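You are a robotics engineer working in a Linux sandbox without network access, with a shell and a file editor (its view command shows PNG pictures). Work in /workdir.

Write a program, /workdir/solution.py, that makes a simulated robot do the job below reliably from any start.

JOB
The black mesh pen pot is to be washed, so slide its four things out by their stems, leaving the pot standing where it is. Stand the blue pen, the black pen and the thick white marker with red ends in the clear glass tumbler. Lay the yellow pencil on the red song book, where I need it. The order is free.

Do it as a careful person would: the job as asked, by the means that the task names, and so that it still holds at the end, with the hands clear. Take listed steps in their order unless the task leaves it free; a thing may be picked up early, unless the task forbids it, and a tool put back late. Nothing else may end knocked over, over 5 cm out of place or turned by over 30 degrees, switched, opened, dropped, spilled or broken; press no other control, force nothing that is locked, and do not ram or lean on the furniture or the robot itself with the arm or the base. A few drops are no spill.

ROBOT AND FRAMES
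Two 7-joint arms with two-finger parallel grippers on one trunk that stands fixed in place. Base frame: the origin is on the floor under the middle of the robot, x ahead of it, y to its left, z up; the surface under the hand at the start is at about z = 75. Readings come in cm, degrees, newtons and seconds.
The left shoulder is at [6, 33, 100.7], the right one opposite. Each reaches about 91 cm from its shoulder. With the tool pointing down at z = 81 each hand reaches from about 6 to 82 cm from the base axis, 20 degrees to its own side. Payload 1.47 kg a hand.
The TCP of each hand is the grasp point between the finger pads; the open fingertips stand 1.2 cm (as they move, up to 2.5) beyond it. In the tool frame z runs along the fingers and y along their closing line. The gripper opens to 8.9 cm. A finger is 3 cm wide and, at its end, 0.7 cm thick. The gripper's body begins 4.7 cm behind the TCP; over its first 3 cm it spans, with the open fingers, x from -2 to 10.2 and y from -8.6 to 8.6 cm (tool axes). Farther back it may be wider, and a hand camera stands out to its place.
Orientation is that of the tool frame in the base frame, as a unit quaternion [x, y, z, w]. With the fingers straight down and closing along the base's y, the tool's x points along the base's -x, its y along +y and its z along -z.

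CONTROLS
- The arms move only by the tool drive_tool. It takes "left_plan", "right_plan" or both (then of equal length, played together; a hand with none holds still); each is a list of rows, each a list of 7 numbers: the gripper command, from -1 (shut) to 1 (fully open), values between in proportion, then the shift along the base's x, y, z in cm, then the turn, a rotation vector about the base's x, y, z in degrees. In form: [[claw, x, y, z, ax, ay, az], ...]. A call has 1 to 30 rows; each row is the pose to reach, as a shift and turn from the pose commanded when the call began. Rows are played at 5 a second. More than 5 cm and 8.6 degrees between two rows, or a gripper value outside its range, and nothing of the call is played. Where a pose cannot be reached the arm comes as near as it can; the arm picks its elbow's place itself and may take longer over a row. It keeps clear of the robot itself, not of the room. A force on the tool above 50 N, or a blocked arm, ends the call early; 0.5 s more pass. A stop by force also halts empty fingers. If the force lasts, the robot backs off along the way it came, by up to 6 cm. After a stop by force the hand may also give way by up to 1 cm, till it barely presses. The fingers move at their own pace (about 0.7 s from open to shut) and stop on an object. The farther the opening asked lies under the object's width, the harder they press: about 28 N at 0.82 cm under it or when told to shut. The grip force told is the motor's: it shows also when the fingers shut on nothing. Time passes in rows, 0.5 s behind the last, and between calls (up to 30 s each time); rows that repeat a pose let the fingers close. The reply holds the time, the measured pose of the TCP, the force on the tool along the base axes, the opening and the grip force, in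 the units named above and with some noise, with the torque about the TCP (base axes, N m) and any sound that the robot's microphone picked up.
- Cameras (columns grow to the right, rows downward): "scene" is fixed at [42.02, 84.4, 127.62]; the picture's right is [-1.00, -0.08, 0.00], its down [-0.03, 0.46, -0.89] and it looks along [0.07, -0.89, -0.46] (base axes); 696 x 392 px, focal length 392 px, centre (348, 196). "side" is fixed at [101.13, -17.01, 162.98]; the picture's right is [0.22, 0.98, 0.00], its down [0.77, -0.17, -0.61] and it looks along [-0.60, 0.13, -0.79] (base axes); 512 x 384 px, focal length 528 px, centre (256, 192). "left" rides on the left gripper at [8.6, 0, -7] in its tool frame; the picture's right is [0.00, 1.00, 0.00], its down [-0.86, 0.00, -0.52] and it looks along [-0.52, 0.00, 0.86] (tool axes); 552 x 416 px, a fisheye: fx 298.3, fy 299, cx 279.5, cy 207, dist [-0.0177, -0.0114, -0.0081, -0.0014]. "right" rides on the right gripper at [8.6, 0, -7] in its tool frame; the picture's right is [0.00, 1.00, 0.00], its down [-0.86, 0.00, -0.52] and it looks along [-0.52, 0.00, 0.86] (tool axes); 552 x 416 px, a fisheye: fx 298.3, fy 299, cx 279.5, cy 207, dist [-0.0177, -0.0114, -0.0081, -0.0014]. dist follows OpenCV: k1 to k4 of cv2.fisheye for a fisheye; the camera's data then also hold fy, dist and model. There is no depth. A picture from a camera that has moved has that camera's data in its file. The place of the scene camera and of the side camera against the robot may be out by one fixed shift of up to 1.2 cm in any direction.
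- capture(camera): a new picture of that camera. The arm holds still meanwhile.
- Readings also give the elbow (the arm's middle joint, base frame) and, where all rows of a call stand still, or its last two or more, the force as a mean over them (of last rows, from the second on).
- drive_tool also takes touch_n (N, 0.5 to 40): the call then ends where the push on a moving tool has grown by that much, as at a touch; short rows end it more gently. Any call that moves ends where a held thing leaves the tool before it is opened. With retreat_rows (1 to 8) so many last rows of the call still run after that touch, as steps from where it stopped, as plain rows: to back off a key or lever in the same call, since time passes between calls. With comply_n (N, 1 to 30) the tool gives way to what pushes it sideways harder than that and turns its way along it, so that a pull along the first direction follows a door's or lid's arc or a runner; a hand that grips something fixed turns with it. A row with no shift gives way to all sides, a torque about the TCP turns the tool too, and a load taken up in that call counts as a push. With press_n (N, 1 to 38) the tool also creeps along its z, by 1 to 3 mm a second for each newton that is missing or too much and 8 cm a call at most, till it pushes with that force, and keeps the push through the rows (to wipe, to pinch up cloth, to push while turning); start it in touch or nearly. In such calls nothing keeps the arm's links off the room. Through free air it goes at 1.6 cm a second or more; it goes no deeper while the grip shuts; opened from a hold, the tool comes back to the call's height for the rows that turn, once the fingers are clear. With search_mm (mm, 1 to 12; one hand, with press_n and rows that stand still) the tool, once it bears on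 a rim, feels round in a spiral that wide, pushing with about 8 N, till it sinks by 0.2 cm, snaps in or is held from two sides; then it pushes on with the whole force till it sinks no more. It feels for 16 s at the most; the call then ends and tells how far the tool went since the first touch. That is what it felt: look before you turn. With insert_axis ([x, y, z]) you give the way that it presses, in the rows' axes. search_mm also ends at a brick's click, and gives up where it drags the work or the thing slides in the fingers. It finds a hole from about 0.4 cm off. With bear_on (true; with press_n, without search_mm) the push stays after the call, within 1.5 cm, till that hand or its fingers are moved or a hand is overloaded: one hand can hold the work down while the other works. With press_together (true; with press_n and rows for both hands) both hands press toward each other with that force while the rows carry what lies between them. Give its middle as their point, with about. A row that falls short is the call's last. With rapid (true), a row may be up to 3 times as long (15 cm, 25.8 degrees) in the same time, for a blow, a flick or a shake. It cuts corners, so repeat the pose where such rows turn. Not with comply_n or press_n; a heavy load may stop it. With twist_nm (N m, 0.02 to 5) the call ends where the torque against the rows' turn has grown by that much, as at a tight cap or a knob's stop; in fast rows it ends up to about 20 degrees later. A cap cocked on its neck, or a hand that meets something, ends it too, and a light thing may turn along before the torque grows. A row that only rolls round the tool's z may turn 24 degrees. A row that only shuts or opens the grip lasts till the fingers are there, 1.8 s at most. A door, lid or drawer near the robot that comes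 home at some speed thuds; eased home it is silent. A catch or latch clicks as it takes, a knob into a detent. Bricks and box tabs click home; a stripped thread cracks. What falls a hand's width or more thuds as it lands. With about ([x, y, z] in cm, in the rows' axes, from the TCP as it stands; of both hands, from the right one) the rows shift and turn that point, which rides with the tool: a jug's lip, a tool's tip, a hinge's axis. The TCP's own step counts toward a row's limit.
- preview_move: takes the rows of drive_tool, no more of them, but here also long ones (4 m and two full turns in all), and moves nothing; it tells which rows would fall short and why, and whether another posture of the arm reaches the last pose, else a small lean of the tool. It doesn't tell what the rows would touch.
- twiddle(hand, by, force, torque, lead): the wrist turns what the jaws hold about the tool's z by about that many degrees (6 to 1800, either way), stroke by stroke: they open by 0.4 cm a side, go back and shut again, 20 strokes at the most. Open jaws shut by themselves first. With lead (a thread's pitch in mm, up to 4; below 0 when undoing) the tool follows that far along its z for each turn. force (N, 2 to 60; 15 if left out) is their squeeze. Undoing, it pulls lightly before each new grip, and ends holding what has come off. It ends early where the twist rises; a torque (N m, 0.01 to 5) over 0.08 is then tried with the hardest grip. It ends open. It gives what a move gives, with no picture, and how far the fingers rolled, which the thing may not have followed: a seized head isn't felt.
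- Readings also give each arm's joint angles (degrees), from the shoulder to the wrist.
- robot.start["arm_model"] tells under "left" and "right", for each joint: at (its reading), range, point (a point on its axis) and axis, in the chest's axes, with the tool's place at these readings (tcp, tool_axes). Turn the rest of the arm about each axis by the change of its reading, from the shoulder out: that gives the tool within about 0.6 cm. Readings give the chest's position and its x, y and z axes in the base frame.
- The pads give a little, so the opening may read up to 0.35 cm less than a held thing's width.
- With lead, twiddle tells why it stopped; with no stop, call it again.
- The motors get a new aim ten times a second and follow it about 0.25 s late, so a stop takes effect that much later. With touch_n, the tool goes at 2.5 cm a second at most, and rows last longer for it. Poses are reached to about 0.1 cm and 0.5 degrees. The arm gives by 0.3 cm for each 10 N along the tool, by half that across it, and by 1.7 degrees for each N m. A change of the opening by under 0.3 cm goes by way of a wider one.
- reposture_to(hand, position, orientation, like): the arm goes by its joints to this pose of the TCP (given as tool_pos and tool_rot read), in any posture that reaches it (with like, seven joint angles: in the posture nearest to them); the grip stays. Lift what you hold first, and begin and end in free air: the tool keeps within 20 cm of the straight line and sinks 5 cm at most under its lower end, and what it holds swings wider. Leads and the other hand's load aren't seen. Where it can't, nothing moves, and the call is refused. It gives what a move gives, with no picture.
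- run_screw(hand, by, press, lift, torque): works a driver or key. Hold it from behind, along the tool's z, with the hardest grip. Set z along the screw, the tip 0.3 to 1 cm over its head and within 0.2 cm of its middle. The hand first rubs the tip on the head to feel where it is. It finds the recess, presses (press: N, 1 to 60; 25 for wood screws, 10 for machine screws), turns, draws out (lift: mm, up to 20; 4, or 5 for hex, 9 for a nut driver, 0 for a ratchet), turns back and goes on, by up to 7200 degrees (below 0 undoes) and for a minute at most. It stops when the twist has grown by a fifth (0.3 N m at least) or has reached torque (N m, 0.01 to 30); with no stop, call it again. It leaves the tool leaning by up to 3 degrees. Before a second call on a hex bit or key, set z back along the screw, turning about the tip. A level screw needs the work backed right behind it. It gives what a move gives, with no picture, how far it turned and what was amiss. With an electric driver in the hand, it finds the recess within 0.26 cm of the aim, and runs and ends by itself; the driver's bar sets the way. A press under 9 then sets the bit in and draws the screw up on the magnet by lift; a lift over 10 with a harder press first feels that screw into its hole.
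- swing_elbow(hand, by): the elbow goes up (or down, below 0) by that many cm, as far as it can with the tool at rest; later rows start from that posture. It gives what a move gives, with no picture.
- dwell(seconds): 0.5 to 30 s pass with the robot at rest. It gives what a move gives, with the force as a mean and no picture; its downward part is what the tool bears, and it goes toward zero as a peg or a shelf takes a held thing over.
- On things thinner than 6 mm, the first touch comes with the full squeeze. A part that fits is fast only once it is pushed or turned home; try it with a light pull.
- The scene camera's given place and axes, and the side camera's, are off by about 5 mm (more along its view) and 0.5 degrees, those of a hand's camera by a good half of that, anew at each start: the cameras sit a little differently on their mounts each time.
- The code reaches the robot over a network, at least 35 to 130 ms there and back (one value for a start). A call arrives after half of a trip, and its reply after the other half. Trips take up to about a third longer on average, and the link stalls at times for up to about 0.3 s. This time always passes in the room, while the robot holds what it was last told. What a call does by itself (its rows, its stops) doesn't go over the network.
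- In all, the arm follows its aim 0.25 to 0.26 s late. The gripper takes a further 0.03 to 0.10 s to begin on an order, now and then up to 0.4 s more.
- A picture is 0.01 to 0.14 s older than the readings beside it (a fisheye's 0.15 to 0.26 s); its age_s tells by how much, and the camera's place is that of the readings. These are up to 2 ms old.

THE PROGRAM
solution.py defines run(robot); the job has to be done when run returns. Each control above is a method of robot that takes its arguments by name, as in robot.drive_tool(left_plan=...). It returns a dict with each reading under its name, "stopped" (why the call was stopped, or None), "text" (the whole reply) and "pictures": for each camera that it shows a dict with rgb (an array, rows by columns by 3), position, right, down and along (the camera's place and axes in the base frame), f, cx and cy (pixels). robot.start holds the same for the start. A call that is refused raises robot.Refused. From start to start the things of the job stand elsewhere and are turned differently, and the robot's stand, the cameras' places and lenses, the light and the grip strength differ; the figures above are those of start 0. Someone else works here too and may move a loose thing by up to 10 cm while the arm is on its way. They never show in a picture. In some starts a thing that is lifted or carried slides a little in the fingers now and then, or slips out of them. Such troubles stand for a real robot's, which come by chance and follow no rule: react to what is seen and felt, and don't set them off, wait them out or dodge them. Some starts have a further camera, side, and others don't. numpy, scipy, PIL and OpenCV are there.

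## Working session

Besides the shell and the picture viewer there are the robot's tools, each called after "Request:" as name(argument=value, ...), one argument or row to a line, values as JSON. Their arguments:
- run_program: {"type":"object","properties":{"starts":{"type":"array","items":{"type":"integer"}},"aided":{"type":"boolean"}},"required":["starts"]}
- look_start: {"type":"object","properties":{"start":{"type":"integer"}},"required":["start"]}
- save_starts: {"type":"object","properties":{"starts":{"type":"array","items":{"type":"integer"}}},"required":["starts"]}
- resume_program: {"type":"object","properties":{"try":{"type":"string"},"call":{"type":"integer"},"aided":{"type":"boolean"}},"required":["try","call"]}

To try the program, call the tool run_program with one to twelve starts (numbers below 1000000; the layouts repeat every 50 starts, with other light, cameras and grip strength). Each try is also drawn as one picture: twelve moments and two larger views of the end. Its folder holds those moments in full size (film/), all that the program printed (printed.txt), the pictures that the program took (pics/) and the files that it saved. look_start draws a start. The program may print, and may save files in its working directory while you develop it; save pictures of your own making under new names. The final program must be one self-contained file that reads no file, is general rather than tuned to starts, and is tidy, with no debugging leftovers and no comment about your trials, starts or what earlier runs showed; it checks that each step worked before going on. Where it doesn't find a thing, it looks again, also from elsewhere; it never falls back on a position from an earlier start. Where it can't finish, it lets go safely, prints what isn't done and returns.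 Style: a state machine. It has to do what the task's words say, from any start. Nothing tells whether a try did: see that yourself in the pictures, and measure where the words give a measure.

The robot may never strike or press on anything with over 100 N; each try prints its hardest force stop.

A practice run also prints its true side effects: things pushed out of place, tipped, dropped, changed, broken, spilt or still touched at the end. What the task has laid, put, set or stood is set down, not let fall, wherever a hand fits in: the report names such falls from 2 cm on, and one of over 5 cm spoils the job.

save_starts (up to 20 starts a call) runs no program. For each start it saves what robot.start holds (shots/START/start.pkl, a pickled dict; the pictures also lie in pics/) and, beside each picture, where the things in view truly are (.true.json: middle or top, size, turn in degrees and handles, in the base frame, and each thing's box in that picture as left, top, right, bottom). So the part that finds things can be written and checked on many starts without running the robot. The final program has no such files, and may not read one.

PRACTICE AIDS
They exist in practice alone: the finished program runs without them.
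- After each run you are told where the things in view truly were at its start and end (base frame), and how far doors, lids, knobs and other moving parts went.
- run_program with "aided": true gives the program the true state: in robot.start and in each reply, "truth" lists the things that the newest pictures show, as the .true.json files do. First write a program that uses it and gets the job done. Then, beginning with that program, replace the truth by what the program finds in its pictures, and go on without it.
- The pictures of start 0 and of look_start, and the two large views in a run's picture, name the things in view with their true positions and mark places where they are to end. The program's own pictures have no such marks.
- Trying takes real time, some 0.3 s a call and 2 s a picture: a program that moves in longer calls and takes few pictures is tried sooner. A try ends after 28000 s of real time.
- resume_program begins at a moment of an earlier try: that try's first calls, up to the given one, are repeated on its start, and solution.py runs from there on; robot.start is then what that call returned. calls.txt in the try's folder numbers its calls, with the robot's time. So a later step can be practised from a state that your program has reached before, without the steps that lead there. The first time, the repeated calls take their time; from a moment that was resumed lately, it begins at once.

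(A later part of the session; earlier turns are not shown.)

```bash
cd /workdir && cat src/b_see.py
```

```text
# ---------------------------------------------------------------- seeing

class View:
    """One picture of a hand camera, as maps of how well each pixel fits each colour."""

    def __init__(self, picture, mount, opening):
        """mount is the camera's shift and turn on its hand; calibrate() refines it in place."""
        self.picture, self.mount = picture, mount
        self.told_axes = np.column_stack([picture[key] for key in ("right", "down", "along")])
        self.open = self._open_pixels(opening)
        self.maps = self._colour_maps()
        self.features = None

    @property
    def position(self):
        return self.picture["position"] + self.told_axes @ self.mount[:3]

    def _pixels(self, local):
        """Fisheye projection of points in the camera's axes."""
        lens = self.picture
        x, y, z = np.moveaxis(local.astype(np.float32), -1, 0)
        off = np.hypot(x, y) + 1e-6
        angle = np.minimum(np.arctan2(off, z), 1.25)
        k1, k2, k3, k4 = map(float, lens["dist"])
        square = angle * angle
        scale = angle * (1 + square * (k1 + square * (k2 + square * (k3 + square * k4)))) / off
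        return np.stack([lens["cx"] + lens["f"] * scale * x, lens["cy"] + lens["fy"] * scale * y], -1)

    def _open_pixels(self, opening):
        """1 where neither the gripper nor the lens's border hides the room."""
        lens = self.picture
        mask = np.zeros(lens["rgb"].shape[:2], np.uint8)
        cv2.circle(mask, (int(lens["cx"]), int(lens["cy"])), int(0.95 * lens["f"]), 1, -1)
        axes = np.column_stack([np.cross([0, 1, 0], CAMERA_LOOKS), [0, 1, 0], CAMERA_LOOKS])
        for corners in box_corners(gripper_boxes(opening)[:5]):
            outline = cv2.convexHull(self._pixels((corners - CAMERA_AT) @ axes).astype(np.int32))
            cv2.fillConvexPoly(mask, outline, 0)
        return cv2.erode(mask, np.ones((9, 9)), borderValue=0).astype(np.float32)

    def _colour_maps(self):
        """Colours are judged against the desk's wood, which takes out the light and the cast."""
        rgb = cv2.GaussianBlur(self.picture["rgb"].astype(np.float32), (0, 0), 0.7)
        red, green, blue = np.moveaxis(np.log(rgb + 5), -1, 0)
        warm, cool = red - green, blue - green
        wood = (self.open > 0) & (np.abs(warm - 0.42) < 0.2) & (np.abs(cool + 0.62) < 0.3)
        if wood.sum() < 2000:
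            wood = self.open > 0
        warm, cool = warm - np.median(warm[wood]), cool - np.median(cool[wood])
        self.light = np.log(rgb @ np.float32([0.3, 0.59, 0.11]) + 5)
        self.light -= np.percentile(self.light[wood], 35)
        grey = cool - warm
        red, blue = ramp(warm, 0.25, 0.55), ramp(grey, 1.0, 1.45)
        yellow = ramp(-cool, 0.3, 0.75) * ramp(warm, 0.15, 0.05)
        white = ramp(grey, 0.25, 0.5) * ramp(grey, 1.4, 1.1) * ramp(self.light, -0.05, 0.35)
        plain = (1 - red) * (1 - blue) * (1 - yellow)
        maps = {
            "red": red,
            "yellow": yellow,
            "blue": blue,
            "white": white,
            "black": ramp(self.light, 0.0, -0.85) * plain,
            "grey": ramp(grey, 0.25, 0.55),
            "wood": ramp(grey, 0.55, 0.35) * ramp(self.light, -1.0, -0.7) * plain,
            "plain": plain * (1 - white),
        }
        return {name: (values * self.open).astype(np.float32) for name, values in maps.items()}

    def thin(self, colour):
        """The map of a colour without its broad patches."""
        disc = cv2.getStructuringElement(cv2.MORPH_ELLIPSE, (41, 41) if colour == "white" else (21, 21))
        return cv2.morphologyEx(self.maps[colour], cv2.MORPH_TOPHAT, disc)

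    def sample(self, images, points):
        """The values of up to four images where these points show, along a last axis."""
        axes = self.told_axes @ turn(self.mount[3:])
        pixels = self._pixels((points - self.position) @ axes).reshape(-1, 2)
        count = len(pixels)
        pixels = np.resize(pixels, (count // 1024 + 1, 1024, 2)).astype(np.float32)
        values = cv2.remap(np.dstack(images), pixels, None, cv2.INTER_LINEAR)
        return values.reshape(-1, len(images))[:count].reshape(points.shape[:-1] + (len(images),))

    def desk_features(self):
        """SIFT features of the desk as seen from above: their places, rays and descriptors."""
        if self.features is None:
            points = grid([*WORK_AREA[0], DESK], [*WORK_AREA[1], DESK], 0.13)[:, :, 0]
            seen = self.sample([self.picture["rgb"][..., 1].astype(np.float32), self.open], points)
            near = np.linalg.norm(points - self.position, axis=-1) < 48
            mask = cv2.erode(((seen[..., 1] > 0.99) & near).astype(np.uint8), np.ones((9, 9)))
            sift = cv2.SIFT_create(nfeatures=900, contrastThreshold=0.008)
            image = seen[..., 0].astype(np.uint8)
            spots = [cv2.KeyPoint(*spot.pt, spot.size, 0, 0, spot.octave)
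                     for spot in {spot.pt: spot for spot in sift.detect(image, mask)}.values()]
            spots, descriptors = sift.compute(image, spots)
            places = points[0, 0] + 0.13 * np.array([[s.pt[1], s.pt[0], 0] for s in spots]).reshape(-1, 3)
            rays = unit(places - self.position) @ self.told_axes @ turn(self.mount[3:])
            self.features = places, rays, descriptors
        return self.features


def calibrate(views):
    """Refine the mount that these views share, so that their rays to one feature meet."""
    pairs = []
    for one, other in combinations(views, 2):
        (places, rays, marks), (places2, rays2, marks2) = one.desk_features(), other.desk_features()
        if min(len(places), len(places2)) < 10:
            continue
        near = (np.linalg.norm(places[:, None] - places2, axis=2) < 3).astype(np.uint8)
        matches = [(m[0].queryIdx, m[0].trainIdx)
                   for m in cv2.BFMatcher().knnMatch(marks, marks2, 2, near)
                   if len(m) == 2 and m[0].distance < min(220, 0.7 * m[1].distance)]
        if len(matches) >= 8:
            first, second = np.array(matches[:60]).T
            pairs.append((one, rays[first], other, rays2[second]))

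    def misses(mount):
        gaps, twist = [mount / 0.2], turn(mount[3:])
        for one, rays, other, rays2 in pairs:
            normal = unit(np.cross(rays @ (one.told_axes @ twist).T, rays2 @ (other.told_axes @ twist).T))
            base = one.picture["position"] - other.picture["position"]
            gaps.append(normal @ (base + (one.told_axes - other.told_axes) @ mount[:3]) / 0.08)
        return np.concatenate(gaps)

    def robust_misses(mount):
        gaps = misses(mount)
        gaps[6:] = np.sign(gaps[6:]) * np.sqrt(np.log1p(gaps[6:] ** 2))
        return gaps

    if len(pairs) >= 3:
        views[0].mount[:] = least_squares(robust_misses, np.zeros(6)).x


def mean_seen(views, image_of, points, least=1.0):
    """The mean of a map at these points, over the views that show them."""
    total = sum(view.sample([image_of(view), view.open], points) for view in views)
    return total[..., 0] / np.maximum(total[..., 1], least)


def search_box(near, reach):
    if near is None:
        return WORK_AREA
    return np.array([near[:2] - reach, near[:2] + reach])


def ring_evidence(view, points, step, radius):
    """For each grid point as the centre: how much of a ring is a dark line, and how much shows."""
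    light, shows = np.moveaxis(view.sample([view.light, view.open], points), -1, 0)
    reach = int((radius + 0.5) / step) + 1
    light, shows = np.pad(light, reach), np.pad(cv2.erode(shows.copy(), np.ones((7, 7))), reach)
    rows, columns = points.shape[:2]

    def shifted(image, offset):
        row, column = reach + np.rint(offset[:2] / step).astype(int)
        return image[row:row + rows, column:column + columns]

    found, shown = 0.0, 0.0
    spokes = heading(np.arange(0, 360, 7.5))
    for spoke in spokes:
        inside, on, outside = (shifted(light, spoke * (radius + gap)) for gap in (-0.4, 0, 0.4))
        visible = shifted(shows, spoke * radius)
        found = found + visible * ramp(np.minimum(inside, outside) - on, 0.0, 0.12)
        shown = shown + visible
    found = cv2.GaussianBlur(found, (0, 0), 0.8) - cv2.blur(found, (21, 21))
    return np.array([(found + cv2.dilate(found, np.ones((5, 5)))) / 2, shown]) / len(spokes)


def find_cup(views, cup, near=None, not_at=()):
    """Find a cup by the ring of its rim; the pot's floor is a grey disc, the tumbler's is wood."""
    step = 0.125
    low, high = search_box(near, 17)
    points = grid([*low, cup.rim], [*high, cup.rim], step)[:, :, 0]
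    found, shown = sum(ring_evidence(view, points, step, cup.rim_radius) for view in views)
    rims = found / (shown + 0.3)
    points[..., 2] = cup.floor
    grey = mean_seen(views, lambda view: view.maps["grey"], points)
    reach = np.linalg.norm(grid([-5, -5], [5, 5], step), axis=-1)
    floor, around = (cv2.filter2D(grey, -1, part / part.sum())
                     for part in (reach < 3.7, (reach > 4.2) & (reach < 5)))
    scores = 0.5 * (rims + floor - around) if cup.name == POT.name else rims * ramp(floor, 0.7, 0.5)
    wood = cv2.blur(mean_seen(views, lambda view: view.maps["wood"], points), (141, 141))
    scores = scores * ramp(wood, 0.25, 0.45)
    for place in not_at:
        scores[np.linalg.norm(points[..., :2] - place, axis=-1) < 5] = 0
    best = np.unravel_index(scores.argmax(), scores.shape)
    trace('cup', cup.name, len(views), points[best][:2], 'score %.2f floor %.2f around %.2f wood %.2f second %.2f' % (scores[best], floor[best], around[best], wood[best], scores[np.linalg.norm(points - points[best], axis=-1) > 4].max()))
    if scores[best] < 0.22:
        return None
    return replace(cup, centre=points[best][:2].copy())


def find_book(views, near=None):
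    """Find the red rectangle of the book's cover."""
    step = 0.5
    low, high = search_box(near, 28)
    points = grid([*low, Book.top], [*high, Book.top], step)[:, :, 0]
    red = np.max([view.sample([view.maps["red"]], points)[..., 0] for view in views], axis=0)
    offsets = grid([-15, -15], [15, 15], step)
    best_score, best = 0.0, None
    for yaw in range(0, 180, 4):
        inset = Book(np.zeros(2), yaw).inset(offsets)
        kernel = (inset > 0) * np.where(inset < 2, 2.0, 0.5) - ((inset <= 0) & (inset > -2)) * 2.0
        scores = cv2.filter2D(red, -1, kernel / kernel[inset > 0].sum(), borderType=cv2.BORDER_CONSTANT)
        place = np.unravel_index(scores.argmax(), scores.shape)
        if scores[place] > best_score:
            best_score, best = scores[place], Book(points[place][:2].copy(), yaw)
    trace('book', len(views), best, 'score %.2f' % best_score)
    return best if best_score > 0.45 else None


def rod_scores(views, kind, ends, axes):
    """How well the views show a bar with this kind's bands and width at each trial place."""
    stations = np.arange(-1.4, kind.length + 1.5, 0.4)
    colours = sorted({band[2] for band in kind.bands})
    wanted = np.zeros((len(stations), len(colours)))
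    for start, stop, colour in kind.bands:
        wanted[(stations >= start) & (stations < stop), colours.index(colour)] = 1
    unwanted = np.outer(wanted.sum(1) == 0, [colour == kind.main_band[2] for colour in colours])
    flank = kind.radius + 0.3
    across = np.array([-flank, -0.6 * kind.radius, 0, 0.6 * kind.radius, flank])
    bulge = np.array([0, 0.8, 1, 0.8, 0]) * kind.radius
    spine = ends[:, None] + stations[:, None] * axes[:, None]
    total = 0.0
    for view in views:
        side = unit(np.cross(axes, view.position - ends))
        lanes = across[:, None] * side[:, None] + bulge[:, None] * np.cross(side, axes)[:, None]
        telling = view.maps["plain"] if colours == ["black"] else view.open
        seen = view.sample([view.maps[colour] for colour in colours] + [telling],
                           spine[:, :, None] + lanes[:, None])
        visible = seen[..., -1].min(2)[..., None]
        beside = seen[:, :, ::4, :-1]
        bar = (seen[:, :, 1:4, :-1].mean(2) - 0.8 * beside.max(2) - 0.2 * beside.min(2)) * visible
        total = total + (bar * wanted - np.maximum(bar, 0) * unwanted).sum((1, 2))
    return total / wanted.sum() / len(views)


def fit_rod(views, guess, spread, penalty):
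    """Refine a rod's place; penalty(ends, axes) weighs against unlikely places."""
    kind = guess.kind
    across = unit(np.cross(guess.axis, [0.6, 0.7, 0.2]))
    frame = np.array([across, np.cross(guess.axis, across), guess.axis])

    def places(x):
        axes = unit(guess.axis + x[:, 3:] @ frame[:2] / 5)
        return guess.at(5) + x[:, :3] @ frame - 5 * axes, axes

    def score(x):
        return rod_scores(views, kind, *places(x)) - penalty(*places(x))

    best, value = climb(score, np.zeros(5), spread * np.array([1, 1, 2.5, 1, 1]))
    ends, axes = places(best[None])
    return Rod(kind, ends[0], axes[0], value)


def find_rod(views, kind, low, high, penalty):
    """The best fit of a rod inside a box: lines through the voxels of its colour, refined."""
    step = 0.4
    start, stop, colour = kind.main_band
    voxels = grid(low, high, step)
    evidence = mean_seen(views, lambda view: view.thin(colour), voxels, least=min(len(views), 2.0))
    order = np.argsort(-evidence, axis=None)[:900]
    seeds = voxels.reshape(-1, 3)[order]
    chance = evidence.ravel()[order].astype(float) ** 4 + 1e-9
    first, second = seeds[RANDOM.choice(len(seeds), (2, 40000), p=chance / chance.sum())]
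    apart = np.linalg.norm(second - first, axis=1)
    usable = np.flatnonzero((apart > 2) & (apart < stop - start))[:12000]
    if not len(usable):
        return None
    axes = unit(second[usable] - first[usable])
    lead = start + RANDOM.random(len(usable)) * (stop - start - apart[usable])
    ends = first[usable] - lead[:, None] * axes
    points = ends[:, None] + np.linspace(start, stop, 14)[:, None] * axes[:, None]
    cells = np.rint((points - low) / step).astype(int) + 1
    cells = np.clip(cells, 0, np.array(evidence.shape) + 1)
    rough = np.pad(evidence, 1)[tuple(np.moveaxis(cells, -1, 0))].mean(1) - penalty(ends, axes)
    keep = np.argsort(-rough)[:500]
    ends, axes = ends[keep], axes[keep]
    scores = rod_scores(views, kind, ends, axes) - penalty(ends, axes)
    fits = []
    for _ in range(3):
        best = scores.argmax()
        fits.append(fit_rod(views, Rod(kind, ends[best], axes[best]), 0.2, penalty))
        alike = (np.linalg.norm(ends - ends[best], axis=1) < 2) & (axes @ axes[best] > 0.97)
        scores[alike] = -9
    return max(fits, key=lambda rod: rod.score)


def standing_in(cup, kind):
    """A penalty for the places of a rod that does not stand on this cup's floor."""
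    def penalty(ends, axes):
        feet = ends + kind.length * axes * (axes[:, 2:] < 0)
        rise = (cup.rim - feet[:, 2:]) / np.maximum(np.abs(axes[:, 2:]), 0.3)
        at_rim = feet + rise * axes * np.sign(axes[:, 2:])
        outside = (np.maximum(np.linalg.norm(feet[:, :2] - cup.centre, axis=1) - cup.floor_radius, 0)
                   + np.maximum(np.linalg.norm(at_rim[:, :2] - cup.centre, axis=1) - cup.rim_radius, 0))
        return 0.05 * np.abs(feet[:, 2] - cup.floor) + 0.1 * outside
    return penalty


def lying_about(kind):
    """A penalty for the places of a rod that does not lie on the desk or the book."""
    def penalty(ends, axes):
        heights = ends[:, 2:] + axes[:, 2:] * [0, kind.length] - DESK - kind.radius
        sunk, afloat = np.maximum(-heights, 0), np.maximum(heights - 1.4, 0)
        return (0.1 * sunk + 0.02 * np.minimum(afloat, 3) + 0.005 * np.abs(heights)).sum(1)
    return penalty


def find_clutter(views, known):
    """Spheres over the broad patches of the desk that are neither wood nor a known thing."""
    points = grid([*WORK_AREA[0], DESK], [*WORK_AREA[1], DESK], 0.5)[:, :, 0]
    seen = np.array([view.sample([view.maps["wood"], view.open], points) for view in views])
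    taken = (seen[..., 0].max(0) < 0.5) & (seen[..., 1].max(0) > 0.5) & (known.book.inset(points) < -2)
    for cup in (known.pot, known.tumbler):
        taken &= np.linalg.norm(points[..., :2] - cup.centre, axis=-1) > 8
    taken = cv2.erode(taken.astype(np.uint8), np.ones((7, 7)))
    places = points[::4, ::4][taken[::4, ::4] > 0]
    return np.vstack([np.column_stack([places + height * UP, np.full(len(places), 2.5)])
                      for height in (2, 6)])
```

```bash
cd /workdir && cat src/c_move.py
```

```text
# ---------------------------------------------------------------- the arms

class Arm:
    """An arm's kinematics, for judging which poses it reaches with its elbow up."""

    LOW = np.array([-100, -60, -175, 45, -130, 18, -166])
    HIGH = np.array([130, 100, 175, 165, 130, 135, 166])

    def __init__(self, start, side):
        model = start["arm_model"][side]
        chest, frame = np.array(start["chest position"]), np.array(start["chest axes"])
        self.mirror = 1.0 if side == "right" else -1.0
        self.at = np.array(model["at"])
        self.points = np.array(model["point"]) @ frame + chest
        self.axes = unit(np.array(model["axis"]) @ frame)
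        self.tcp = np.array(model["tcp"]) @ frame + chest
        self.tool = Rotation.from_matrix((np.array(model["tool_axes"]) @ frame).T).as_matrix()

    def bearing(self, points):
        """The heading of points as seen from the shoulder."""
        offset = points - self.points[0]
        return np.degrees(np.arctan2(offset[..., 1], offset[..., 0]))

    def forward(self, joints):
        """Tool places, tool axes and Jacobians for rows of joint angles."""
        count = len(joints)
        R, shift = np.tile(np.eye(3), (count, 1, 1)), np.zeros((count, 3))
        axes, points = np.empty((2, count, 7, 3))
        for i in range(7):
            axes[:, i], points[:, i] = R @ self.axes[i], R @ self.points[i] + shift
            R = R @ turn((joints[:, i, None] - self.at[i]) * self.axes[i])
            shift = points[:, i] - R @ self.points[i]
        tcp = R @ self.tcp + shift
        linear = np.radians(np.cross(axes, tcp[:, None] - points))
        return tcp, R @ self.tool, np.concatenate([linear, axes / 3], 2).transpose(0, 2, 1)

    def solve(self, p, R, seed=None):
        """Joint angles for poses, and by how many degrees each keeps inside the easy range."""
        if seed is None:
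            joints = np.tile([0.0, 10, 0, 90, 0, 80, 0], (len(p), 1))
            joints[:, 0] = self.mirror * self.bearing(p - 25 * R[:, :, 2])
            _, now, jacobian = self.forward(joints)
            joints[:, 6] = 3 * (turn_between(now, R) * jacobian[:, 3:, 6]).sum(1)
        else:
            joints = np.array(np.broadcast_to(seed, (len(p), 7)))
        for _ in range(25):
            place, now, jacobian = self.forward(joints)
            error = np.concatenate([p - place, turn_between(now, R) / 3], 1)
            jacobian[:, :, 2] = 0
            back = jacobian.transpose(0, 2, 1)
            step = rotate(back, np.linalg.solve(jacobian @ back + 1e-3 * np.eye(6), error[..., None])[..., 0])
            joints += step / np.maximum(1, np.abs(step).max(1, keepdims=True) / 20)
            if np.abs(step).max() < 0.05:
                break
        if seed is None:
            joints[:, 6] = (joints[:, 6] + 180) % 360 - 180
        margin = np.minimum(joints - self.LOW, self.HIGH - joints).min(1)
        return joints, np.where(np.abs(error).max(1) < 0.3, margin, -99.0)


class Hand:
    """One arm with its gripper and camera, and their latest readings."""

    def __init__(self, robot, side):
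        self.robot, self.side = robot, side
        self.arm = Arm(robot.start, side)
        self.mount = np.zeros(6)
        self.calibration_views = []
        self.asked_opening = FULL_OPENING
        self.held = None
        self.parked = False
        self.read(robot.start)

    def read(self, reply):
        rotation = Rotation.from_quat(reply[self.side + "_tool_rot"]).as_matrix()
        self.pose = np.array(reply[self.side + "_tool_pos"]), rotation
        self.joints = np.array(reply[self.side + "_joint angles"])
        self.opening = reply[self.side + "_gripper_width"]
        self.stopped = reply["stopped"]

    def upright_joints(self):
        """The joint angles that give the present pose with the elbow up."""
        joints = self.arm.solve(self.pose[0][None], self.pose[1][None])[0][0]
        joints[6] += 360 * np.round((self.joints[6] - joints[6]) / 360)
        return joints

    def drive(self, way, step=3.0, settle=0, **options):
        """Go through these poses in straight lines; true if the tool arrived at the last."""
        poses, last = [], self.pose
        for pose in way:
            shift, twist = pose[0] - last[0], turn_between(last[1], pose[1])
            count = int(np.ceil(max(np.linalg.norm(shift) / step, np.linalg.norm(twist) / 7.5, 1)))
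            poses += [(last[0] + shift * part, turn(twist * part) @ last[1])
                      for part in np.arange(1, count + 1) / count]
            last = pose
        poses += [last] * settle
        claw = 2 * self.asked_opening / FULL_OPENING - 1
        self.parked = False
        for first in range(0, len(poses), 30):
            rows = [[claw, *(p - self.pose[0]), *turn_between(self.pose[1], R)]
                    for p, R in poses[first:first + 30]]
            self.read(self.robot.drive_tool(**{self.side + "_plan": np.array(rows).tolist()}, **options))
            if self.stopped or not self.is_at(poses[first:first + 30][-1]):
                trace('   drive ended', self.stopped, self.pose[0], 'goal', last[0], self.joints)
                return False
        return True

    def is_at(self, pose):
        return (np.linalg.norm(pose[0] - self.pose[0]) < 0.7
                and np.linalg.norm(turn_between(self.pose[1], pose[1])) < 3)

    def shift(self, vector, **options):
        return self.drive([(self.pose[0] + vector, self.pose[1])], **options)

    def grip(self, opening):
        """Open or shut the fingers where the tool stands."""
        self.asked_opening = opening
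        claw = 2 * opening / FULL_OPENING - 1
        self.read(self.robot.drive_tool(**{self.side + "_plan": [[claw, 0, 0, 0, 0, 0, 0]] * 3}))

    def raise_elbow(self):
        if abs(self.joints[2]) > 25:
            before = self.joints
            try:
                self.read(self.robot.swing_elbow(hand=self.side, by=15))
            except self.robot.Refused:
                pass
            trace('   elbow', before, self.joints)

    def still_holds(self):
        """Whether the fingers have a stem between them; forgets the held thing if not."""
        if self.held is not None and self.opening < self.held.kind.radius * 0.6:
            self.held = None
        return self.held is not None

    def look(self):
        picture = self.robot.capture(camera=self.side)["pictures"][self.side]
        return View(picture, self.mount, self.opening)

    def learn_mount(self, views):
        """Calibrate the camera on the first dozen pictures that the empty hand takes."""
        if self.held is None and len(self.calibration_views) < 12:
            self.calibration_views += views
            calibrate(self.calibration_views)
            trace('mount', self.side, len(self.calibration_views), self.mount)


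# ---------------------------------------------------------------- planning

class World:
    """What the robot knows of the desk."""

    def __init__(self):
        self.pot = self.tumbler = self.book = None
        self.rods = {}
        self.clutter = np.zeros((0, 4))

    def obstacles(self, around, without=None):
        """The spheres near these points that stand for everything but the given kind of rod."""
        things = [self.pot, self.tumbler] + [rod for kind, rod in self.rods.items() if kind is not without]
        balls = np.vstack([thing.balls() for thing in things if thing] + [self.clutter])
        near = ((balls[:, :3] > around.min(0) - 24) & (balls[:, :3] < around.max(0) + 24)).all(1)
        return np.vstack([balls[near], [0, 0, 0, 0]])

    def ground(self, points):
        if self.book is None:
            return np.full(points.shape[:-1], DESK)
        return np.where(self.book.inset(points) > -0.3, Book.top, DESK)

    def headroom(self, p, R, boxes):
        """How far the gripper stays above the desk and the book in each pose."""
        corners = p[:, None] + box_corners(boxes).reshape(-1, 3) @ R.transpose(0, 2, 1)
        return (corners[..., 2] - self.ground(corners)).min(1)

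    def cup_of(self, rod):
        return next((cup for cup in (self.pot, self.tumbler) if cup.holds(rod)), None)


def gripper_gap(p, R, boxes, balls):
    """The least distance between the gripper's boxes and the spheres in each pose."""
    local = ((balls[:, :3] - p[:, None]) @ R).astype(np.float32)
    local[..., 1] = np.abs(local[..., 1])
    gaps = [np.linalg.norm(np.maximum(np.maximum(low - local, local - high), 0), axis=-1)
            for low, high in boxes.astype(np.float32)]
    return (np.min(gaps, axis=0) - balls[:, 3]).min(1)


def rod_gap(kind, ends, axes, balls):
    """The least distance between a rod and the spheres for each of its places."""
    offsets = balls[:, :3] - ends[:, None]
    along = np.clip(rotate(offsets, axes), kind.radius / 2, kind.length - kind.radius / 2)
    apart = np.linalg.norm(offsets - along[..., None] * axes[:, None], axis=-1)
    return (apart - balls[:, 3]).min(1) - kind.radius


def free_room(hand, world, p, R):
    """The least distance of the gripper, and of what it holds, from everything else."""
    boxes = gripper_boxes(max(hand.opening, hand.asked_opening))
    balls = world.obstacles(p)
    room = np.minimum(gripper_gap(p, R, boxes, balls), world.headroom(p, R, boxes))
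    if hand.held is not None:
        kind, ends, axes = hand.held.kind, p + R @ hand.held.end, R @ hand.held.axis
        lowest = np.minimum(ends[:, 2], ends[:, 2] + kind.length * axes[:, 2])
        room = np.min([room, rod_gap(kind, ends, axes, balls), lowest - Book.top], axis=0)
    return room


def plan_route(hand, world, pose, joints):
    """Poses that lead to a goal: the joints turn evenly, and the tool rises over what is between."""
    start = hand.upright_joints()
    count = int(max(np.abs(joints - start).max() / 6, np.linalg.norm(pose[0] - hand.pose[0]) / 2)) + 2
    part = np.linspace(0, 1, count)[:, None]
    seeds = start + part * (joints - start)
    p, R, _ = hand.arm.forward(seeds)
    p += (1 - part) * (hand.pose[0] - p[0]) + part * (pose[0] - p[-1])
    R[0], R[-1] = hand.pose[1], pose[1]
    needed = min(2.0, 0.85 * free_room(hand, world, p[[0, -1]], R[[0, -1]]).min())
    inward = -heading(hand.arm.bearing(p)) * np.sin(np.pi * part)
    best_room, best = 0.2, None
    for rise, pull in sorted(product((0, 2, 4, 7, 11, 16), (0, 5, 10)), key=sum):
        level = np.maximum(p[:, 2], min(p[0, 2], p[-1, 2]) + rise)
        way = np.column_stack([(p + pull * inward)[:, :2], level])
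        room = free_room(hand, world, way, R).min()
        if room > best_room and hand.arm.solve(way, R, seeds)[1].min() > -18:
            best_room, best = room, list(zip(way, R))[0 if rise else 1:] + ([pose] if rise else [])
        if best and best_room >= needed:
            break
    trace('   route', count, 'rise', rise, pull, 'room %.1f needed %.1f' % (best_room, needed), pose[0], joints.round())
    return best


def plan_view(hand, world, target, bearing, pitch, distance):
    """A free and reachable pose that looks at the target about so, and its joint angles."""
    options = list(product((0, 4, 8, 13), (0, -9, 9, -17), (0, 12, -12)))
    options.sort(key=lambda o: o[0] / 4 + abs(o[1]) / 9 + abs(o[2]) / 11)
    R = np.array([tool_axes(bearing + swing, CAMERA_PITCH - pitch - dip) for _, dip, swing in options])
    back = distance + np.array([option[0] for option in options])
    p = target - rotate(R, back[:, None] * CAMERA_LOOKS + CAMERA_AT)
    joints, margin = hand.arm.solve(p, R)
    fit = np.flatnonzero((margin > 0) & (free_room(hand, world, p, R) > 2.5))
    return ((p[fit[0]], R[fit[0]]), joints[fit[0]]) if len(fit) else None


def tool_about(direction, roll, slant):
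    """Tool axes whose fingers shut across a rod, rolled round it and slanted from its direction."""
    level = np.cross(UP, direction)
    level = unit(np.where(np.linalg.norm(level, axis=-1, keepdims=True) < 1e-3, [0, 1, 0], level))
    closing = rotate(turn(roll[:, None] * direction), level)
    along = rotate(turn(-slant[:, None] * closing), direction)
    return np.stack([np.cross(closing, along), closing, along], -1)


@dataclass
class Move:
    """A planned grasp or set-down: the pose at the thing, and the free pose to come from."""
    pose: tuple
    ready: tuple
    joints: np.ndarray
    opening: float
    lift: np.ndarray = None


def best_reachable(arm, p, R, shifts, scores, count=1):
    """The best trials whose poses are reached both in place and at each shift from it."""
    picks = np.argsort(-scores)[:700]
    picks = picks[np.isfinite(scores[picks])]
    if not len(picks):
        return []
    joints, margin = arm.solve(p[picks], R[picks])
    shifted = [arm.solve((p + shift)[picks], R[picks], joints) for shift in shifts]
    margin = np.min([margin] + [solved[1] for solved in shifted], axis=0)
    total = scores[picks] + 0.05 * np.minimum(margin, 20)
    order = [i for i in np.argsort(-total) if margin[i] > -5][:count]
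    return [(picks[i], shifted[0][0][i]) for i in order]


def grasp_trials(rod, standing):
    """Rows of (from which end, roll, slant, distance from that end, place across the pads)."""
    if standing:
        ends, rolls = [float(rod.axis[2] > 0)], range(0, 360, 15)
        if rod.kind.goal == "book":
            return product(ends, rolls, (-60, 45, 55, 65, 75), (2.5, 3.5, 4.5, 5.5), (-0.5, 0, 0.5))
        return product(ends, rolls, (-30, -15, 0, 12, 24, 36, 50), (1.0, 1.5, 2.0, 2.5), (-0.6, 0, 0.6))
    distances = (3.5, 5, 7, 8.5) if rod.kind.goal == "book" else (2.0, 2.7, 3.4)
    return product((0, 1), (0, 180), (-90, -82, -74, 74, 82, 90), distances, (0,))


def plan_grasp(hand, world, rod):
    """The grasp with most room round the fingers and most stem between them, or None."""
    kind, cup = rod.kind, world.cup_of(rod)
    standing = abs(rod.axis[2]) > 0.6
    flipped, roll, slant, distance, across = np.array(list(grasp_trials(rod, standing)), float).T
    direction = rod.axis * (1 - 2 * flipped[:, None])
    R = tool_about(direction, roll, slant)
    held_at = rod.at(flipped * kind.length) + distance[:, None] * direction
    depth = np.full(len(R), 1.5 if kind.goal == "book" else 1.0)
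    p = held_at - across[:, None] * R[:, :, 0] - depth[:, None] * R[:, :, 2]
    width, tip = 2 * kind.radius, fingertip(2 * kind.radius)
    if not standing:
        sunk = np.maximum(0.12 - world.headroom(p, R, gripper_boxes(width)), 0)
        back = sunk / np.maximum(-R[:, 2, 2], 0.3)
        p, depth = p - back[:, None] * R[:, :, 2], depth + back

    balls, own = world.obstacles(p, without=kind), rod.balls()
    approach = -6.0 * R[:, :, 2]
    openings = (width + 2.0, width + 1.2)
    rooms = [np.min([gripper_gap(p, R, gripper_boxes(opening, width), balls),
                     gripper_gap(p + approach / 2, R, gripper_boxes(opening), balls),
                     gripper_gap(p + approach, R, gripper_boxes(opening), balls),
                     np.full(len(p), (opening - width) / 2)], axis=0) for opening in openings]
    room = np.max(rooms, axis=0)
    sine, cosine = np.sin(np.radians(slant)), np.cos(np.radians(slant))
    overlap = np.minimum((tip - depth) / (cosine + 1e-3), (1.5 - across * np.sign(sine)) / (np.abs(sine) + 1e-3))
    scores = (3.0 * room + 0.8 * np.minimum(distance + overlap, 5.0) - 0.4 * np.abs(across)
              - 0.6 * (slant < 0) - 0.5 * flipped + (0 if standing else 4.0 * (tip - depth)))
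    scores -= 0.02 * np.abs(np.abs(slant) - (65 if kind.goal == "book" else 15)) * standing
    unfit = ((room < 0.05) | (depth > tip + 0.05) | (R[:, 2, 2] > -0.1)
             | (gripper_gap(p, R, gripper_boxes(width)[3:], own) < 0)
             | (world.headroom(p, R, gripper_boxes(openings[0])) < 0.05))
    scores[unfit] = -np.inf

    rise = cup.rim + 2.2 - rod.foot[2] if cup else 9.0
    lifts = [rise * UP]
    if cup:
        lifts.insert(0, rise * rod.axis / rod.axis[2])
    for lift in lifts:
        for i, joints in best_reachable(hand.arm, p, R, (approach, lift), scores, count=25):
            if plan_set_down(hand, world, rod.in_tool((p[i], R[i])), getattr(world, kind.goal)):
                trace('grasp', kind.name, 'roll %d slant %d dist %.1f across %.1f depth %.2f room %.2f' % (roll[i], slant[i], distance[i], across[i], depth[i], room[i]), p[i], R[i][:, 2], joints.round(), lift)
                opening = openings[int(rooms[1][i] > rooms[0][i] + 0.1)]
                return Move((p[i], R[i]), (p[i] + approach[i], R[i]), joints, opening, lift)
    trace('no grasp', kind.name, 'best', scores.max(), room.max())
    return None


def leaning_places(cup, kind):
    """Feet and downward directions for a rod that leans outward, just short of the cup's rim."""
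    bearing, inset = np.array(list(product(range(0, 360, 15), (0.65, 1.4, 2.2)))).T
    outward = heading(bearing)
    feet = cup.point(cup.floor) + (cup.floor_radius - kind.radius - inset)[:, None] * outward
    at_rim = cup.point(cup.rim) + (cup.rim_radius - kind.radius - 0.5) * outward
    return feet, unit(feet - at_rim), -0.4 * inset


def lying_places(book, kind):
    """Far ends and directions for a rod across the middle of the book, dipping to that end."""
    skew, flip = np.array(list(product(range(-50, 51, 10), (0, 180)))).T
    direction = unit(heading(book.yaw + skew + flip) - 0.04 * UP)
    far_ends = book.point(book.top + kind.radius) + direction * [1, 1, 0] * kind.length / 2
    return far_ends, direction, -0.015 * np.abs(skew)


def plan_set_down(hand, world, held, goal):
    """How to lower a rod, given in tool axes, into a cup or onto the book; or None."""
    kind, on_book = held.kind, isinstance(goal, Book)
    tips = held.ends
    near, far = tips[np.argsort(np.linalg.norm(tips, axis=1))]
    pointing = unit(far - near)
    feet, directions, liking = lying_places(goal, kind) if on_book else leaning_places(goal, kind)

    others = [rod for other, rod in world.rods.items() if other is not kind]
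    rod_balls = np.vstack([rod.balls() for rod in others] + [[0, 0, 0, 0]])
    fit = np.min([rod_gap(kind, feet + rise * UP, -directions, rod_balls) for rise in range(0, 14, 2)], axis=0)
    liking = liking + 3.0 * np.minimum(fit, 1.0) - 0.4 * np.clip(fit - 1.0, 0, 2) * (not on_book)
    places = np.argsort(-liking)[:24]
    rolls = (0.0, 180.0) if on_book else np.arange(0.0, 360, 15)
    place, roll = np.repeat(places, len(rolls)), np.tile(rolls, len(places))
    across = unit([0, 1, 0] - pointing[1] * pointing)
    in_tool = np.column_stack([np.cross(across, pointing), across, pointing])
    R = tool_about(directions[place], roll, np.zeros(len(roll))) @ in_tool.T
    p = feet[place] - R @ far

    opening = 2 * kind.radius + 1.6
    boxes, balls = gripper_boxes(opening, 0), world.obstacles(p, without=kind)
    p += np.maximum(-world.headroom(p, R, boxes[:1]), 0)[:, None] * UP
    room = np.min([gripper_gap(p + shift, R, boxes, balls) for shift in (0, 3 * UP, -4 * R[:, :, 2])], axis=0)
    scores = liking[place] + 2.0 * np.minimum(room, 1.2)
    scores[(room < 0.1) | (R[:, 2, 2] > 0.1) | (world.headroom(p, R, boxes[3:]) < 1)] = -np.inf
    hover = (12.0 if on_book else goal.rim - goal.floor + 3.0) * UP
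    for i, joints in best_reachable(hand.arm, p, R, (hover,), scores):
        trace('set down', kind.name, goal.name, 'fit %.2f room %.2f' % (fit[place[i]], room[i]), 'foot', feet[place[i]], directions[place[i]], 'z', R[i][:, 2], joints.round())
        return Move((p[i], R[i]), (p[i] + hover, R[i]), joints, opening)
    return None
```

```bash
cd /workdir && cat src/d_job.py && cat src/z_dev.py
```

```text
# ---------------------------------------------------------------- the job

class State(Enum):
    SURVEY = auto()
    CHOOSE = auto()
    LOCATE = auto()
    SEARCH = auto()
    GRASP = auto()
    DRAW_OUT = auto()
    CARRY = auto()
    SET_DOWN = auto()
    RELEASE = auto()
    VERIFY = auto()
    LET_GO = auto()
    FINISH = auto()
    DONE = auto()


class Job:
    """The state machine. Each state is the method of its name and returns the next state."""

    MAX_ATTEMPTS = 6
    MAX_APPROACHES = 6
    SURE = {MARKER: 0.3, BLUE_PEN: 0.2, BLACK_PEN: 0.15, PENCIL: 0.2}

    def __init__(self, robot):
        self.robot = robot
        self.hands = [Hand(robot, "left"), Hand(robot, "right")]
        self.world = World()
        self.attempts = Counter()
        self.approaches = 0
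        self.hand = self.hands[0]
        self.kind = self.goal = self.move = None

    def run(self):
        state = State.SURVEY
        while state is not State.DONE:
            trace('##', state.name, self.kind and self.kind.name)
            state = getattr(self, state.name.lower())()

    # ---- moving and looking

    def travel(self, hand, pose, joints):
        """Take the hand through free air to a pose; true if it got there."""
        way = plan_route(hand, self.world, pose, joints)
        return way is not None and hand.drive(way, step=3.0 if hand.held is None else 2.2, settle=1)

    def park(self, hand):
        if not hand.parked:
            side = -hand.arm.mirror
            pose = np.array([36.0, 38 * side, 110.0]), tool_axes(45 * side, 0)
            hand.parked = self.travel(hand, pose, hand.arm.solve(pose[0][None], pose[1][None])[0][0])

    def use(self, hand):
        """Make this the working hand, with the other one out of its way."""
        for other in self.hands:
            if other is not hand:
                self.park(other)
        self.hand = hand

    def hand_for(self, thing):
        """The hand on the side of the pot where this thing is."""
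        return self.hands[int(thing.centre[1] < self.world.pot.centre[1])]

    def look_at(self, target, swings, pitch=50, distance=25):
        """Pictures of a point from several sides, given as angles from the arm's own bearing."""
        hand, views = self.hand, []
        if hand.held is None:
            hand.asked_opening = FULL_OPENING
            hand.raise_elbow()
        if hand.joints[6] > 0:
            swings = swings[::-1]
        for swing in swings:
            bearing = hand.arm.bearing(target) + hand.arm.mirror * swing
            planned = plan_view(hand, self.world, target, bearing, pitch, distance)
            if planned and self.travel(hand, *planned):
                views.append(hand.look())
        hand.learn_mount(views)
        return views

    def overview(self, reach=52.0, spread=(34, 10)):
        """Pictures of the whole desk from high above, by both hands."""
        views = []
        for hand in self.hands:
            self.use(hand)
            for y in spread:
                views += self.look_at(np.array([reach, -hand.arm.mirror * y, DESK]), (-30,), 72, 42)
        return views

    def sight(self, views, thing, near=None, not_at=()):
        """Find the pot, the tumbler or the book in these pictures and note where it is."""
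        if not views:
            return None
        if thing.name == Book.name:
            found = find_book(views, near)
        else:
            other = self.world.tumbler if thing.name == POT.name else self.world.pot
            found = find_cup(views, thing, near, [*not_at] + ([other.centre] if other else []))
        if found:
            before = getattr(self.world, thing.name)
            for rod in self.world.rods.values():
                if before and before.holds(rod):
                    rod.end = rod.end + [*(found.centre - before.centre), 0]
            setattr(self.world, thing.name, found)
        return found

    def inspect(self, thing, kinds):
        """Look closely at a cup or the book and note which of these kinds of rod it holds."""
        on_book = thing.name == Book.name
        for _ in range(3):
            target = thing.point(Book.top if on_book else thing.rim)
            views = self.look_at(target, (-65, -22, 25, 72), *((62, 28) if on_book else ()))
            last, found = self.sight(views[-1:], thing, target), self.sight(views, thing, target)
            if len(views) > 1 and found and np.linalg.norm(found.centre - thing.centre) < 4 and (
                    not last or np.linalg.norm(found.centre - last.centre) < 2):
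                break
            hand = self.hand
            thing = last or found or self.sight(self.overview(), thing) or thing
            self.use(hand)
        else:
            return False
        for kind in kinds:
            if on_book:
                box = found.point(DESK) - [14, 14, 0], found.point(DESK + 4) + [14, 14, 0]
                rod = find_rod(views, kind, *box, lying_about(kind))
            else:
                box = found.point(DESK) - [9, 9, 0], found.point(DESK + 19) + [9, 9, 0]
                rod = find_rod(views, kind, *box, standing_in(found, kind))
            trace_rod('rod in ' + found.name, kind, rod)
            if rod and rod.score > self.SURE[kind] and found.holds(rod):
                self.world.rods[kind] = rod
            elif kind in self.world.rods and found.holds(self.world.rods[kind]):
                del self.world.rods[kind]
        return True

    def inspect_spot(self, point):
        """Look closely for the wanted rod round a point of the desk; true if it is there."""
        point = np.array([*point[:2], DESK])
        views = self.look_at(point, (-65, -22, 25, 72), 62, 26)
        if len(views) < 2:
            return False
        rod = find_rod(views, self.kind, point - [14, 14, 0], point + [14, 14, 13], lying_about(self.kind))
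        trace_rod('rod on desk', self.kind, rod)
        if rod and rod.score > self.SURE[self.kind] + 0.12:
            self.world.rods[self.kind] = rod
            return True
        return False

    def is_placed(self, kind):
        rod, goal = self.world.rods.get(kind), getattr(self.world, kind.goal)
        return rod is not None and goal is not None and goal.holds(rod)

    def kinds_in(self, thing):
        """The wanted kind and those that are believed to be in or on this thing."""
        return [kind for kind in KINDS
                if kind is self.kind or (kind in self.world.rods and thing.holds(self.world.rods[kind]))]

    def lost(self):
        """The rod has left the fingers: rise clear of wherever it fell, and look for it."""
        print(f"The {self.kind.name} slipped out of the fingers.")
        self.hand.shift(max(0.0, DESK + 23 - self.hand.pose[0][2]) * UP)
        return State.SEARCH

    # ---- the states

    def survey(self):
        """Find the pot, the tumbler and the book, looking again from elsewhere if need be."""
        for hand in self.hands:
            self.park(hand)
        world, views = self.world, []
        for reach, spread in ((52, (34, 10)), (60, (44, 22, 0)), (44, (46, 24, 2))):
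            views = self.overview(reach, spread)
            for thing in (POT, TUMBLER, Book):
                if getattr(world, thing.name) is None:
                    self.sight(views, thing)
            if world.pot and world.tumbler and world.book:
                world.clutter = find_clutter(views, world)
                trace('clutter', len(world.clutter), world.clutter[:, :2].round()[:len(world.clutter) // 2:8].tolist())
                return State.CHOOSE
        return State.FINISH

    def choose(self):
        """Take the next rod that is not in its place, the one least often tried first."""
        left = [kind for kind in KINDS if not self.is_placed(kind) and self.attempts[kind] < self.MAX_ATTEMPTS]
        if not left:
            return State.FINISH
        self.kind = min(left, key=lambda kind: self.attempts[kind] // 2)
        self.attempts[self.kind] += 1
        self.use(self.hand_for(getattr(self.world, self.kind.goal)))
        return State.LOCATE

    def locate(self):
        """Measure the wanted rod where it was last seen, at first in the pot."""
        world = self.world
        rod = world.rods.get(self.kind)
        cup = world.pot if rod is None else world.cup_of(rod)
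        if cup is None:
            del world.rods[self.kind]
            return State.GRASP if self.inspect_spot(rod.middle) else State.SEARCH
        unplaced = [kind for kind in KINDS if kind not in world.rods or kind in self.kinds_in(cup)]
        if not self.inspect(cup, unplaced):
            return State.CHOOSE
        return State.GRASP if self.kind in world.rods else State.SEARCH

    def search(self):
        """Look for a rod that is not where it should be: on the desk, then in both cups."""
        world, kind, hand = self.world, self.kind, self.hand
        views = self.overview()
        self.use(hand)
        rod = find_rod(views, kind, np.array([*WORK_AREA[0], DESK + kind.radius]),
                       np.array([*WORK_AREA[1], Book.top + 1]), lying_about(kind))
        trace_rod('overview', kind, rod)
        if rod and rod.score > 0.08 and self.inspect_spot(rod.middle):
            return State.CHOOSE
        for cup in (world.pot, world.tumbler):
            if self.inspect(cup, self.kinds_in(cup)) and kind in world.rods:
                break
        return State.CHOOSE

    def grasp(self):
        """Come up to the stem, see that it is still there, and shut the fingers on it."""
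        hand, world, kind = self.hand, self.world, self.kind
        rod = world.rods[kind]
        self.move = move = plan_grasp(hand, world, rod)
        if move is None:
            return State.CHOOSE
        hand.raise_elbow()
        hand.asked_opening = move.opening
        if not self.travel(hand, move.ready, move.joints):
            return State.CHOOSE
        view, cup = hand.look(), world.cup_of(rod)
        trace('   ready score %.2f' % rod_scores([view], kind, rod.end[None], rod.axis[None])[0])
        if cup:
            seen = find_cup([view], cup, cup.centre)
            if seen and np.linalg.norm(seen.centre - cup.centre) > 1.2:
                self.sight([view], cup, cup.centre)
                return State.CHOOSE
        arrived = hand.drive([move.pose], step=0.4, touch_n=4)
        if arrived or np.linalg.norm(hand.pose[0] - move.pose[0]) < 0.5:
            hand.grip(0.0)
            trace('   shut', hand.opening, hand.pose[0] - move.pose[0])
            if -0.5 < hand.opening - 2 * kind.radius < 0.45:
                hand.held = world.rods.pop(kind).in_tool(hand.pose)
                hand.held.end[1] = hand.held.axis[1] = 0
                return State.DRAW_OUT
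            hand.grip(move.opening)
        hand.drive([move.ready], step=1.0)
        return State.CHOOSE

    def draw_out(self):
        """Slide the rod out along its own line until its foot is over the rim."""
        self.hand.shift(self.move.lift, step=1.2, settle=1)
        if not self.hand.still_holds():
            return self.lost()
        self.goal, self.approaches = self.kind.goal, 0
        self.measure_held(self.hand.look())
        return State.CARRY

    def measure_held(self, view):
        """See whether the rod has slid along its length in the fingers."""
        hand = self.hand
        guess = hand.held.in_base(hand.pose)
        slides = np.arange(-2, 5, 0.1)
        scores = rod_scores([view], self.kind, guess.at(slides), np.tile(guess.axis, (len(slides), 1)))
        trace('   held slide %.1f score %.2f at0 %.2f' % (slides[scores.argmax()], scores.max(), scores[20]), 'w', hand.opening)
        trace_rod('   held', self.kind, guess)

    def carry(self):
        """Bring the rod over its goal, and aim anew until the goal is seen where it was aimed."""
        hand = self.hand
        goal = getattr(self.world, self.goal)
        self.approaches += 1
        self.move = move = plan_set_down(hand, self.world, hand.held, goal)
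        if move is None or self.approaches > self.MAX_APPROACHES:
            return State.LET_GO
        arrived = self.travel(hand, move.ready, move.joints)
        if not hand.still_holds():
            return self.lost()
        view = hand.look()
        self.measure_held(view)
        seen = self.sight([view], goal, goal.centre)
        if not arrived or not seen or np.linalg.norm(seen.centre - goal.centre) > 1.5:
            return State.CARRY
        self.move = replace(move, pose=(move.pose[0] + [*(seen.centre - goal.centre), 0], move.pose[1]))
        return State.SET_DOWN

    def set_down(self):
        """Lower the rod until it is felt to bear, at about the height where it should."""
        hand, (p, R) = self.hand, self.move.pose
        over = p + (self.move.ready[0][2] - p[2]) * UP
        if hand.drive([(over, R), (p + 2 * UP, R)], step=0.5, touch_n=4):
            hand.drive([(p - 1.5 * UP, R)], step=0.2, touch_n=2.5)
        trace('   set', hand.stopped, hand.pose[0] - p, 'w', hand.opening)
        if not hand.still_holds():
            return self.lost()
        if hand.stopped and hand.pose[0][2] - p[2] < 2.5:
            return State.RELEASE
        hand.drive([(over, R)], step=1.2)
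        return State.CARRY if hand.still_holds() else self.lost()

    def release(self):
        hand = self.hand
        self.world.rods[self.kind] = hand.held.in_base(hand.pose)
        hand.held = None
        hand.grip(self.move.opening)
        hand.shift(-4.5 * hand.pose[1][:, 2], step=1.0)
        hand.shift(4 * UP, step=2.0)
        return State.VERIFY

    def verify(self):
        goal = getattr(self.world, self.goal)
        self.inspect(goal, self.kinds_in(goal))
        return State.CHOOSE if self.kind in self.world.rods else State.SEARCH

    def let_go(self):
        """The goal cannot be served: stand the rod back in the pot, or set it down where it is."""
        hand = self.hand
        if self.goal != POT.name:
            self.goal, self.approaches = POT.name, 0
            return State.CARRY
        hand.shift((DESK - hand.pose[0][2]) * UP, step=0.5, touch_n=3)
        hand.held = None
        hand.grip(4.0)
        hand.shift(15 * UP)
        return State.CHOOSE

    def finish(self):
        for hand in self.hands:
            self.park(hand)
        undone = [kind for kind in KINDS if not self.is_placed(kind)]
        for kind in undone:
            print(f"Not done: the {kind.name} was not brought to the {kind.goal}.")
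        if not undone:
            print("Done: the three pens stand in the tumbler and the pencil lies on the book.")
        return State.DONE


def run(robot):
    Job(robot).run()


# ================================================================ development harness
import pickle as _pickle, time as _time
np.set_printoptions(precision=2, suppress=True, linewidth=250)
_F = open('trace.txt', 'w'); _TRUTH = {}; _LOG = []; _NOW = [0.0, 0]
def trace(*a): print('[%5.1f %3d]' % tuple(_NOW), *a, file=_F, flush=True)
def trace_rod(tag, kind, rod):
    if rod is None: return trace(tag, kind.name, None)
    name = {'marker': 'marker pen', 'pencil': 'pencil'}.get(kind.name, 'pen')
    c = [t for t in _TRUTH.get('now', []) if t['name'] == name]
    e = ''
    if c:
        t = min(c, key=lambda t: np.linalg.norm(t['centre'] - rod.middle))
        e = 'ERR %s true z %s yaw %s tilt %s' % (rod.middle - t['centre'], t['foot_top_z'], t['yaw'], t['tilt'])
    trace(tag, kind.name, 'score %.2f' % rod.score, 'mid', rod.middle, 'axis', rod.axis, e)
class _Spy:
    def __init__(self, robot): self._r = robot; self.start = robot.start; self.Refused = robot.Refused; self._seen = {}
    def __getattr__(self, name):
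        def call(**kw):
            r = getattr(self._r, name)(**kw)
            _NOW[1] += 1; _NOW[0] = r.get('time', _NOW[0])
            if 'truth' in r and name == 'capture':
                _TRUTH['now'] = r['truth']
                for t in r['truth']:
                    if t['name'] in ('tumbler', 'song book', 'pen pot'):
                        old = self._seen.get(t['name'])
                        if old is None or np.linalg.norm(np.array(old) - t['centre']) > 0.25:
                            trace('TRUE', t['name'], old, '->', t['centre'], t['yaw']); self._seen[t['name']] = t['centre']
            if name == 'capture':
                _LOG.append((_NOW[1], kw['camera'], dict(r['pictures'][kw['camera']], rgb=cv2.imencode('.png', r['pictures'][kw['camera']]['rgb'])[1]), r.get('truth'), self._last))
            else:
                self._last = {k: v for k, v in r.items() if k not in ('pictures', 'truth', 'text')}
                extra = [l for l in r['text'].split('\n') if not l.startswith(('left', 'right', 'chest', 'time'))]
                if extra: trace('   says', extra)
            return r
        return call
_run = run
def run(robot):
    t = _time.process_time()
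    try: _run(_Spy(robot))
    finally:
        trace('cpu', _time.process_time() - t); _pickle.dump(_LOG, open('log.pkl', 'wb'))
```

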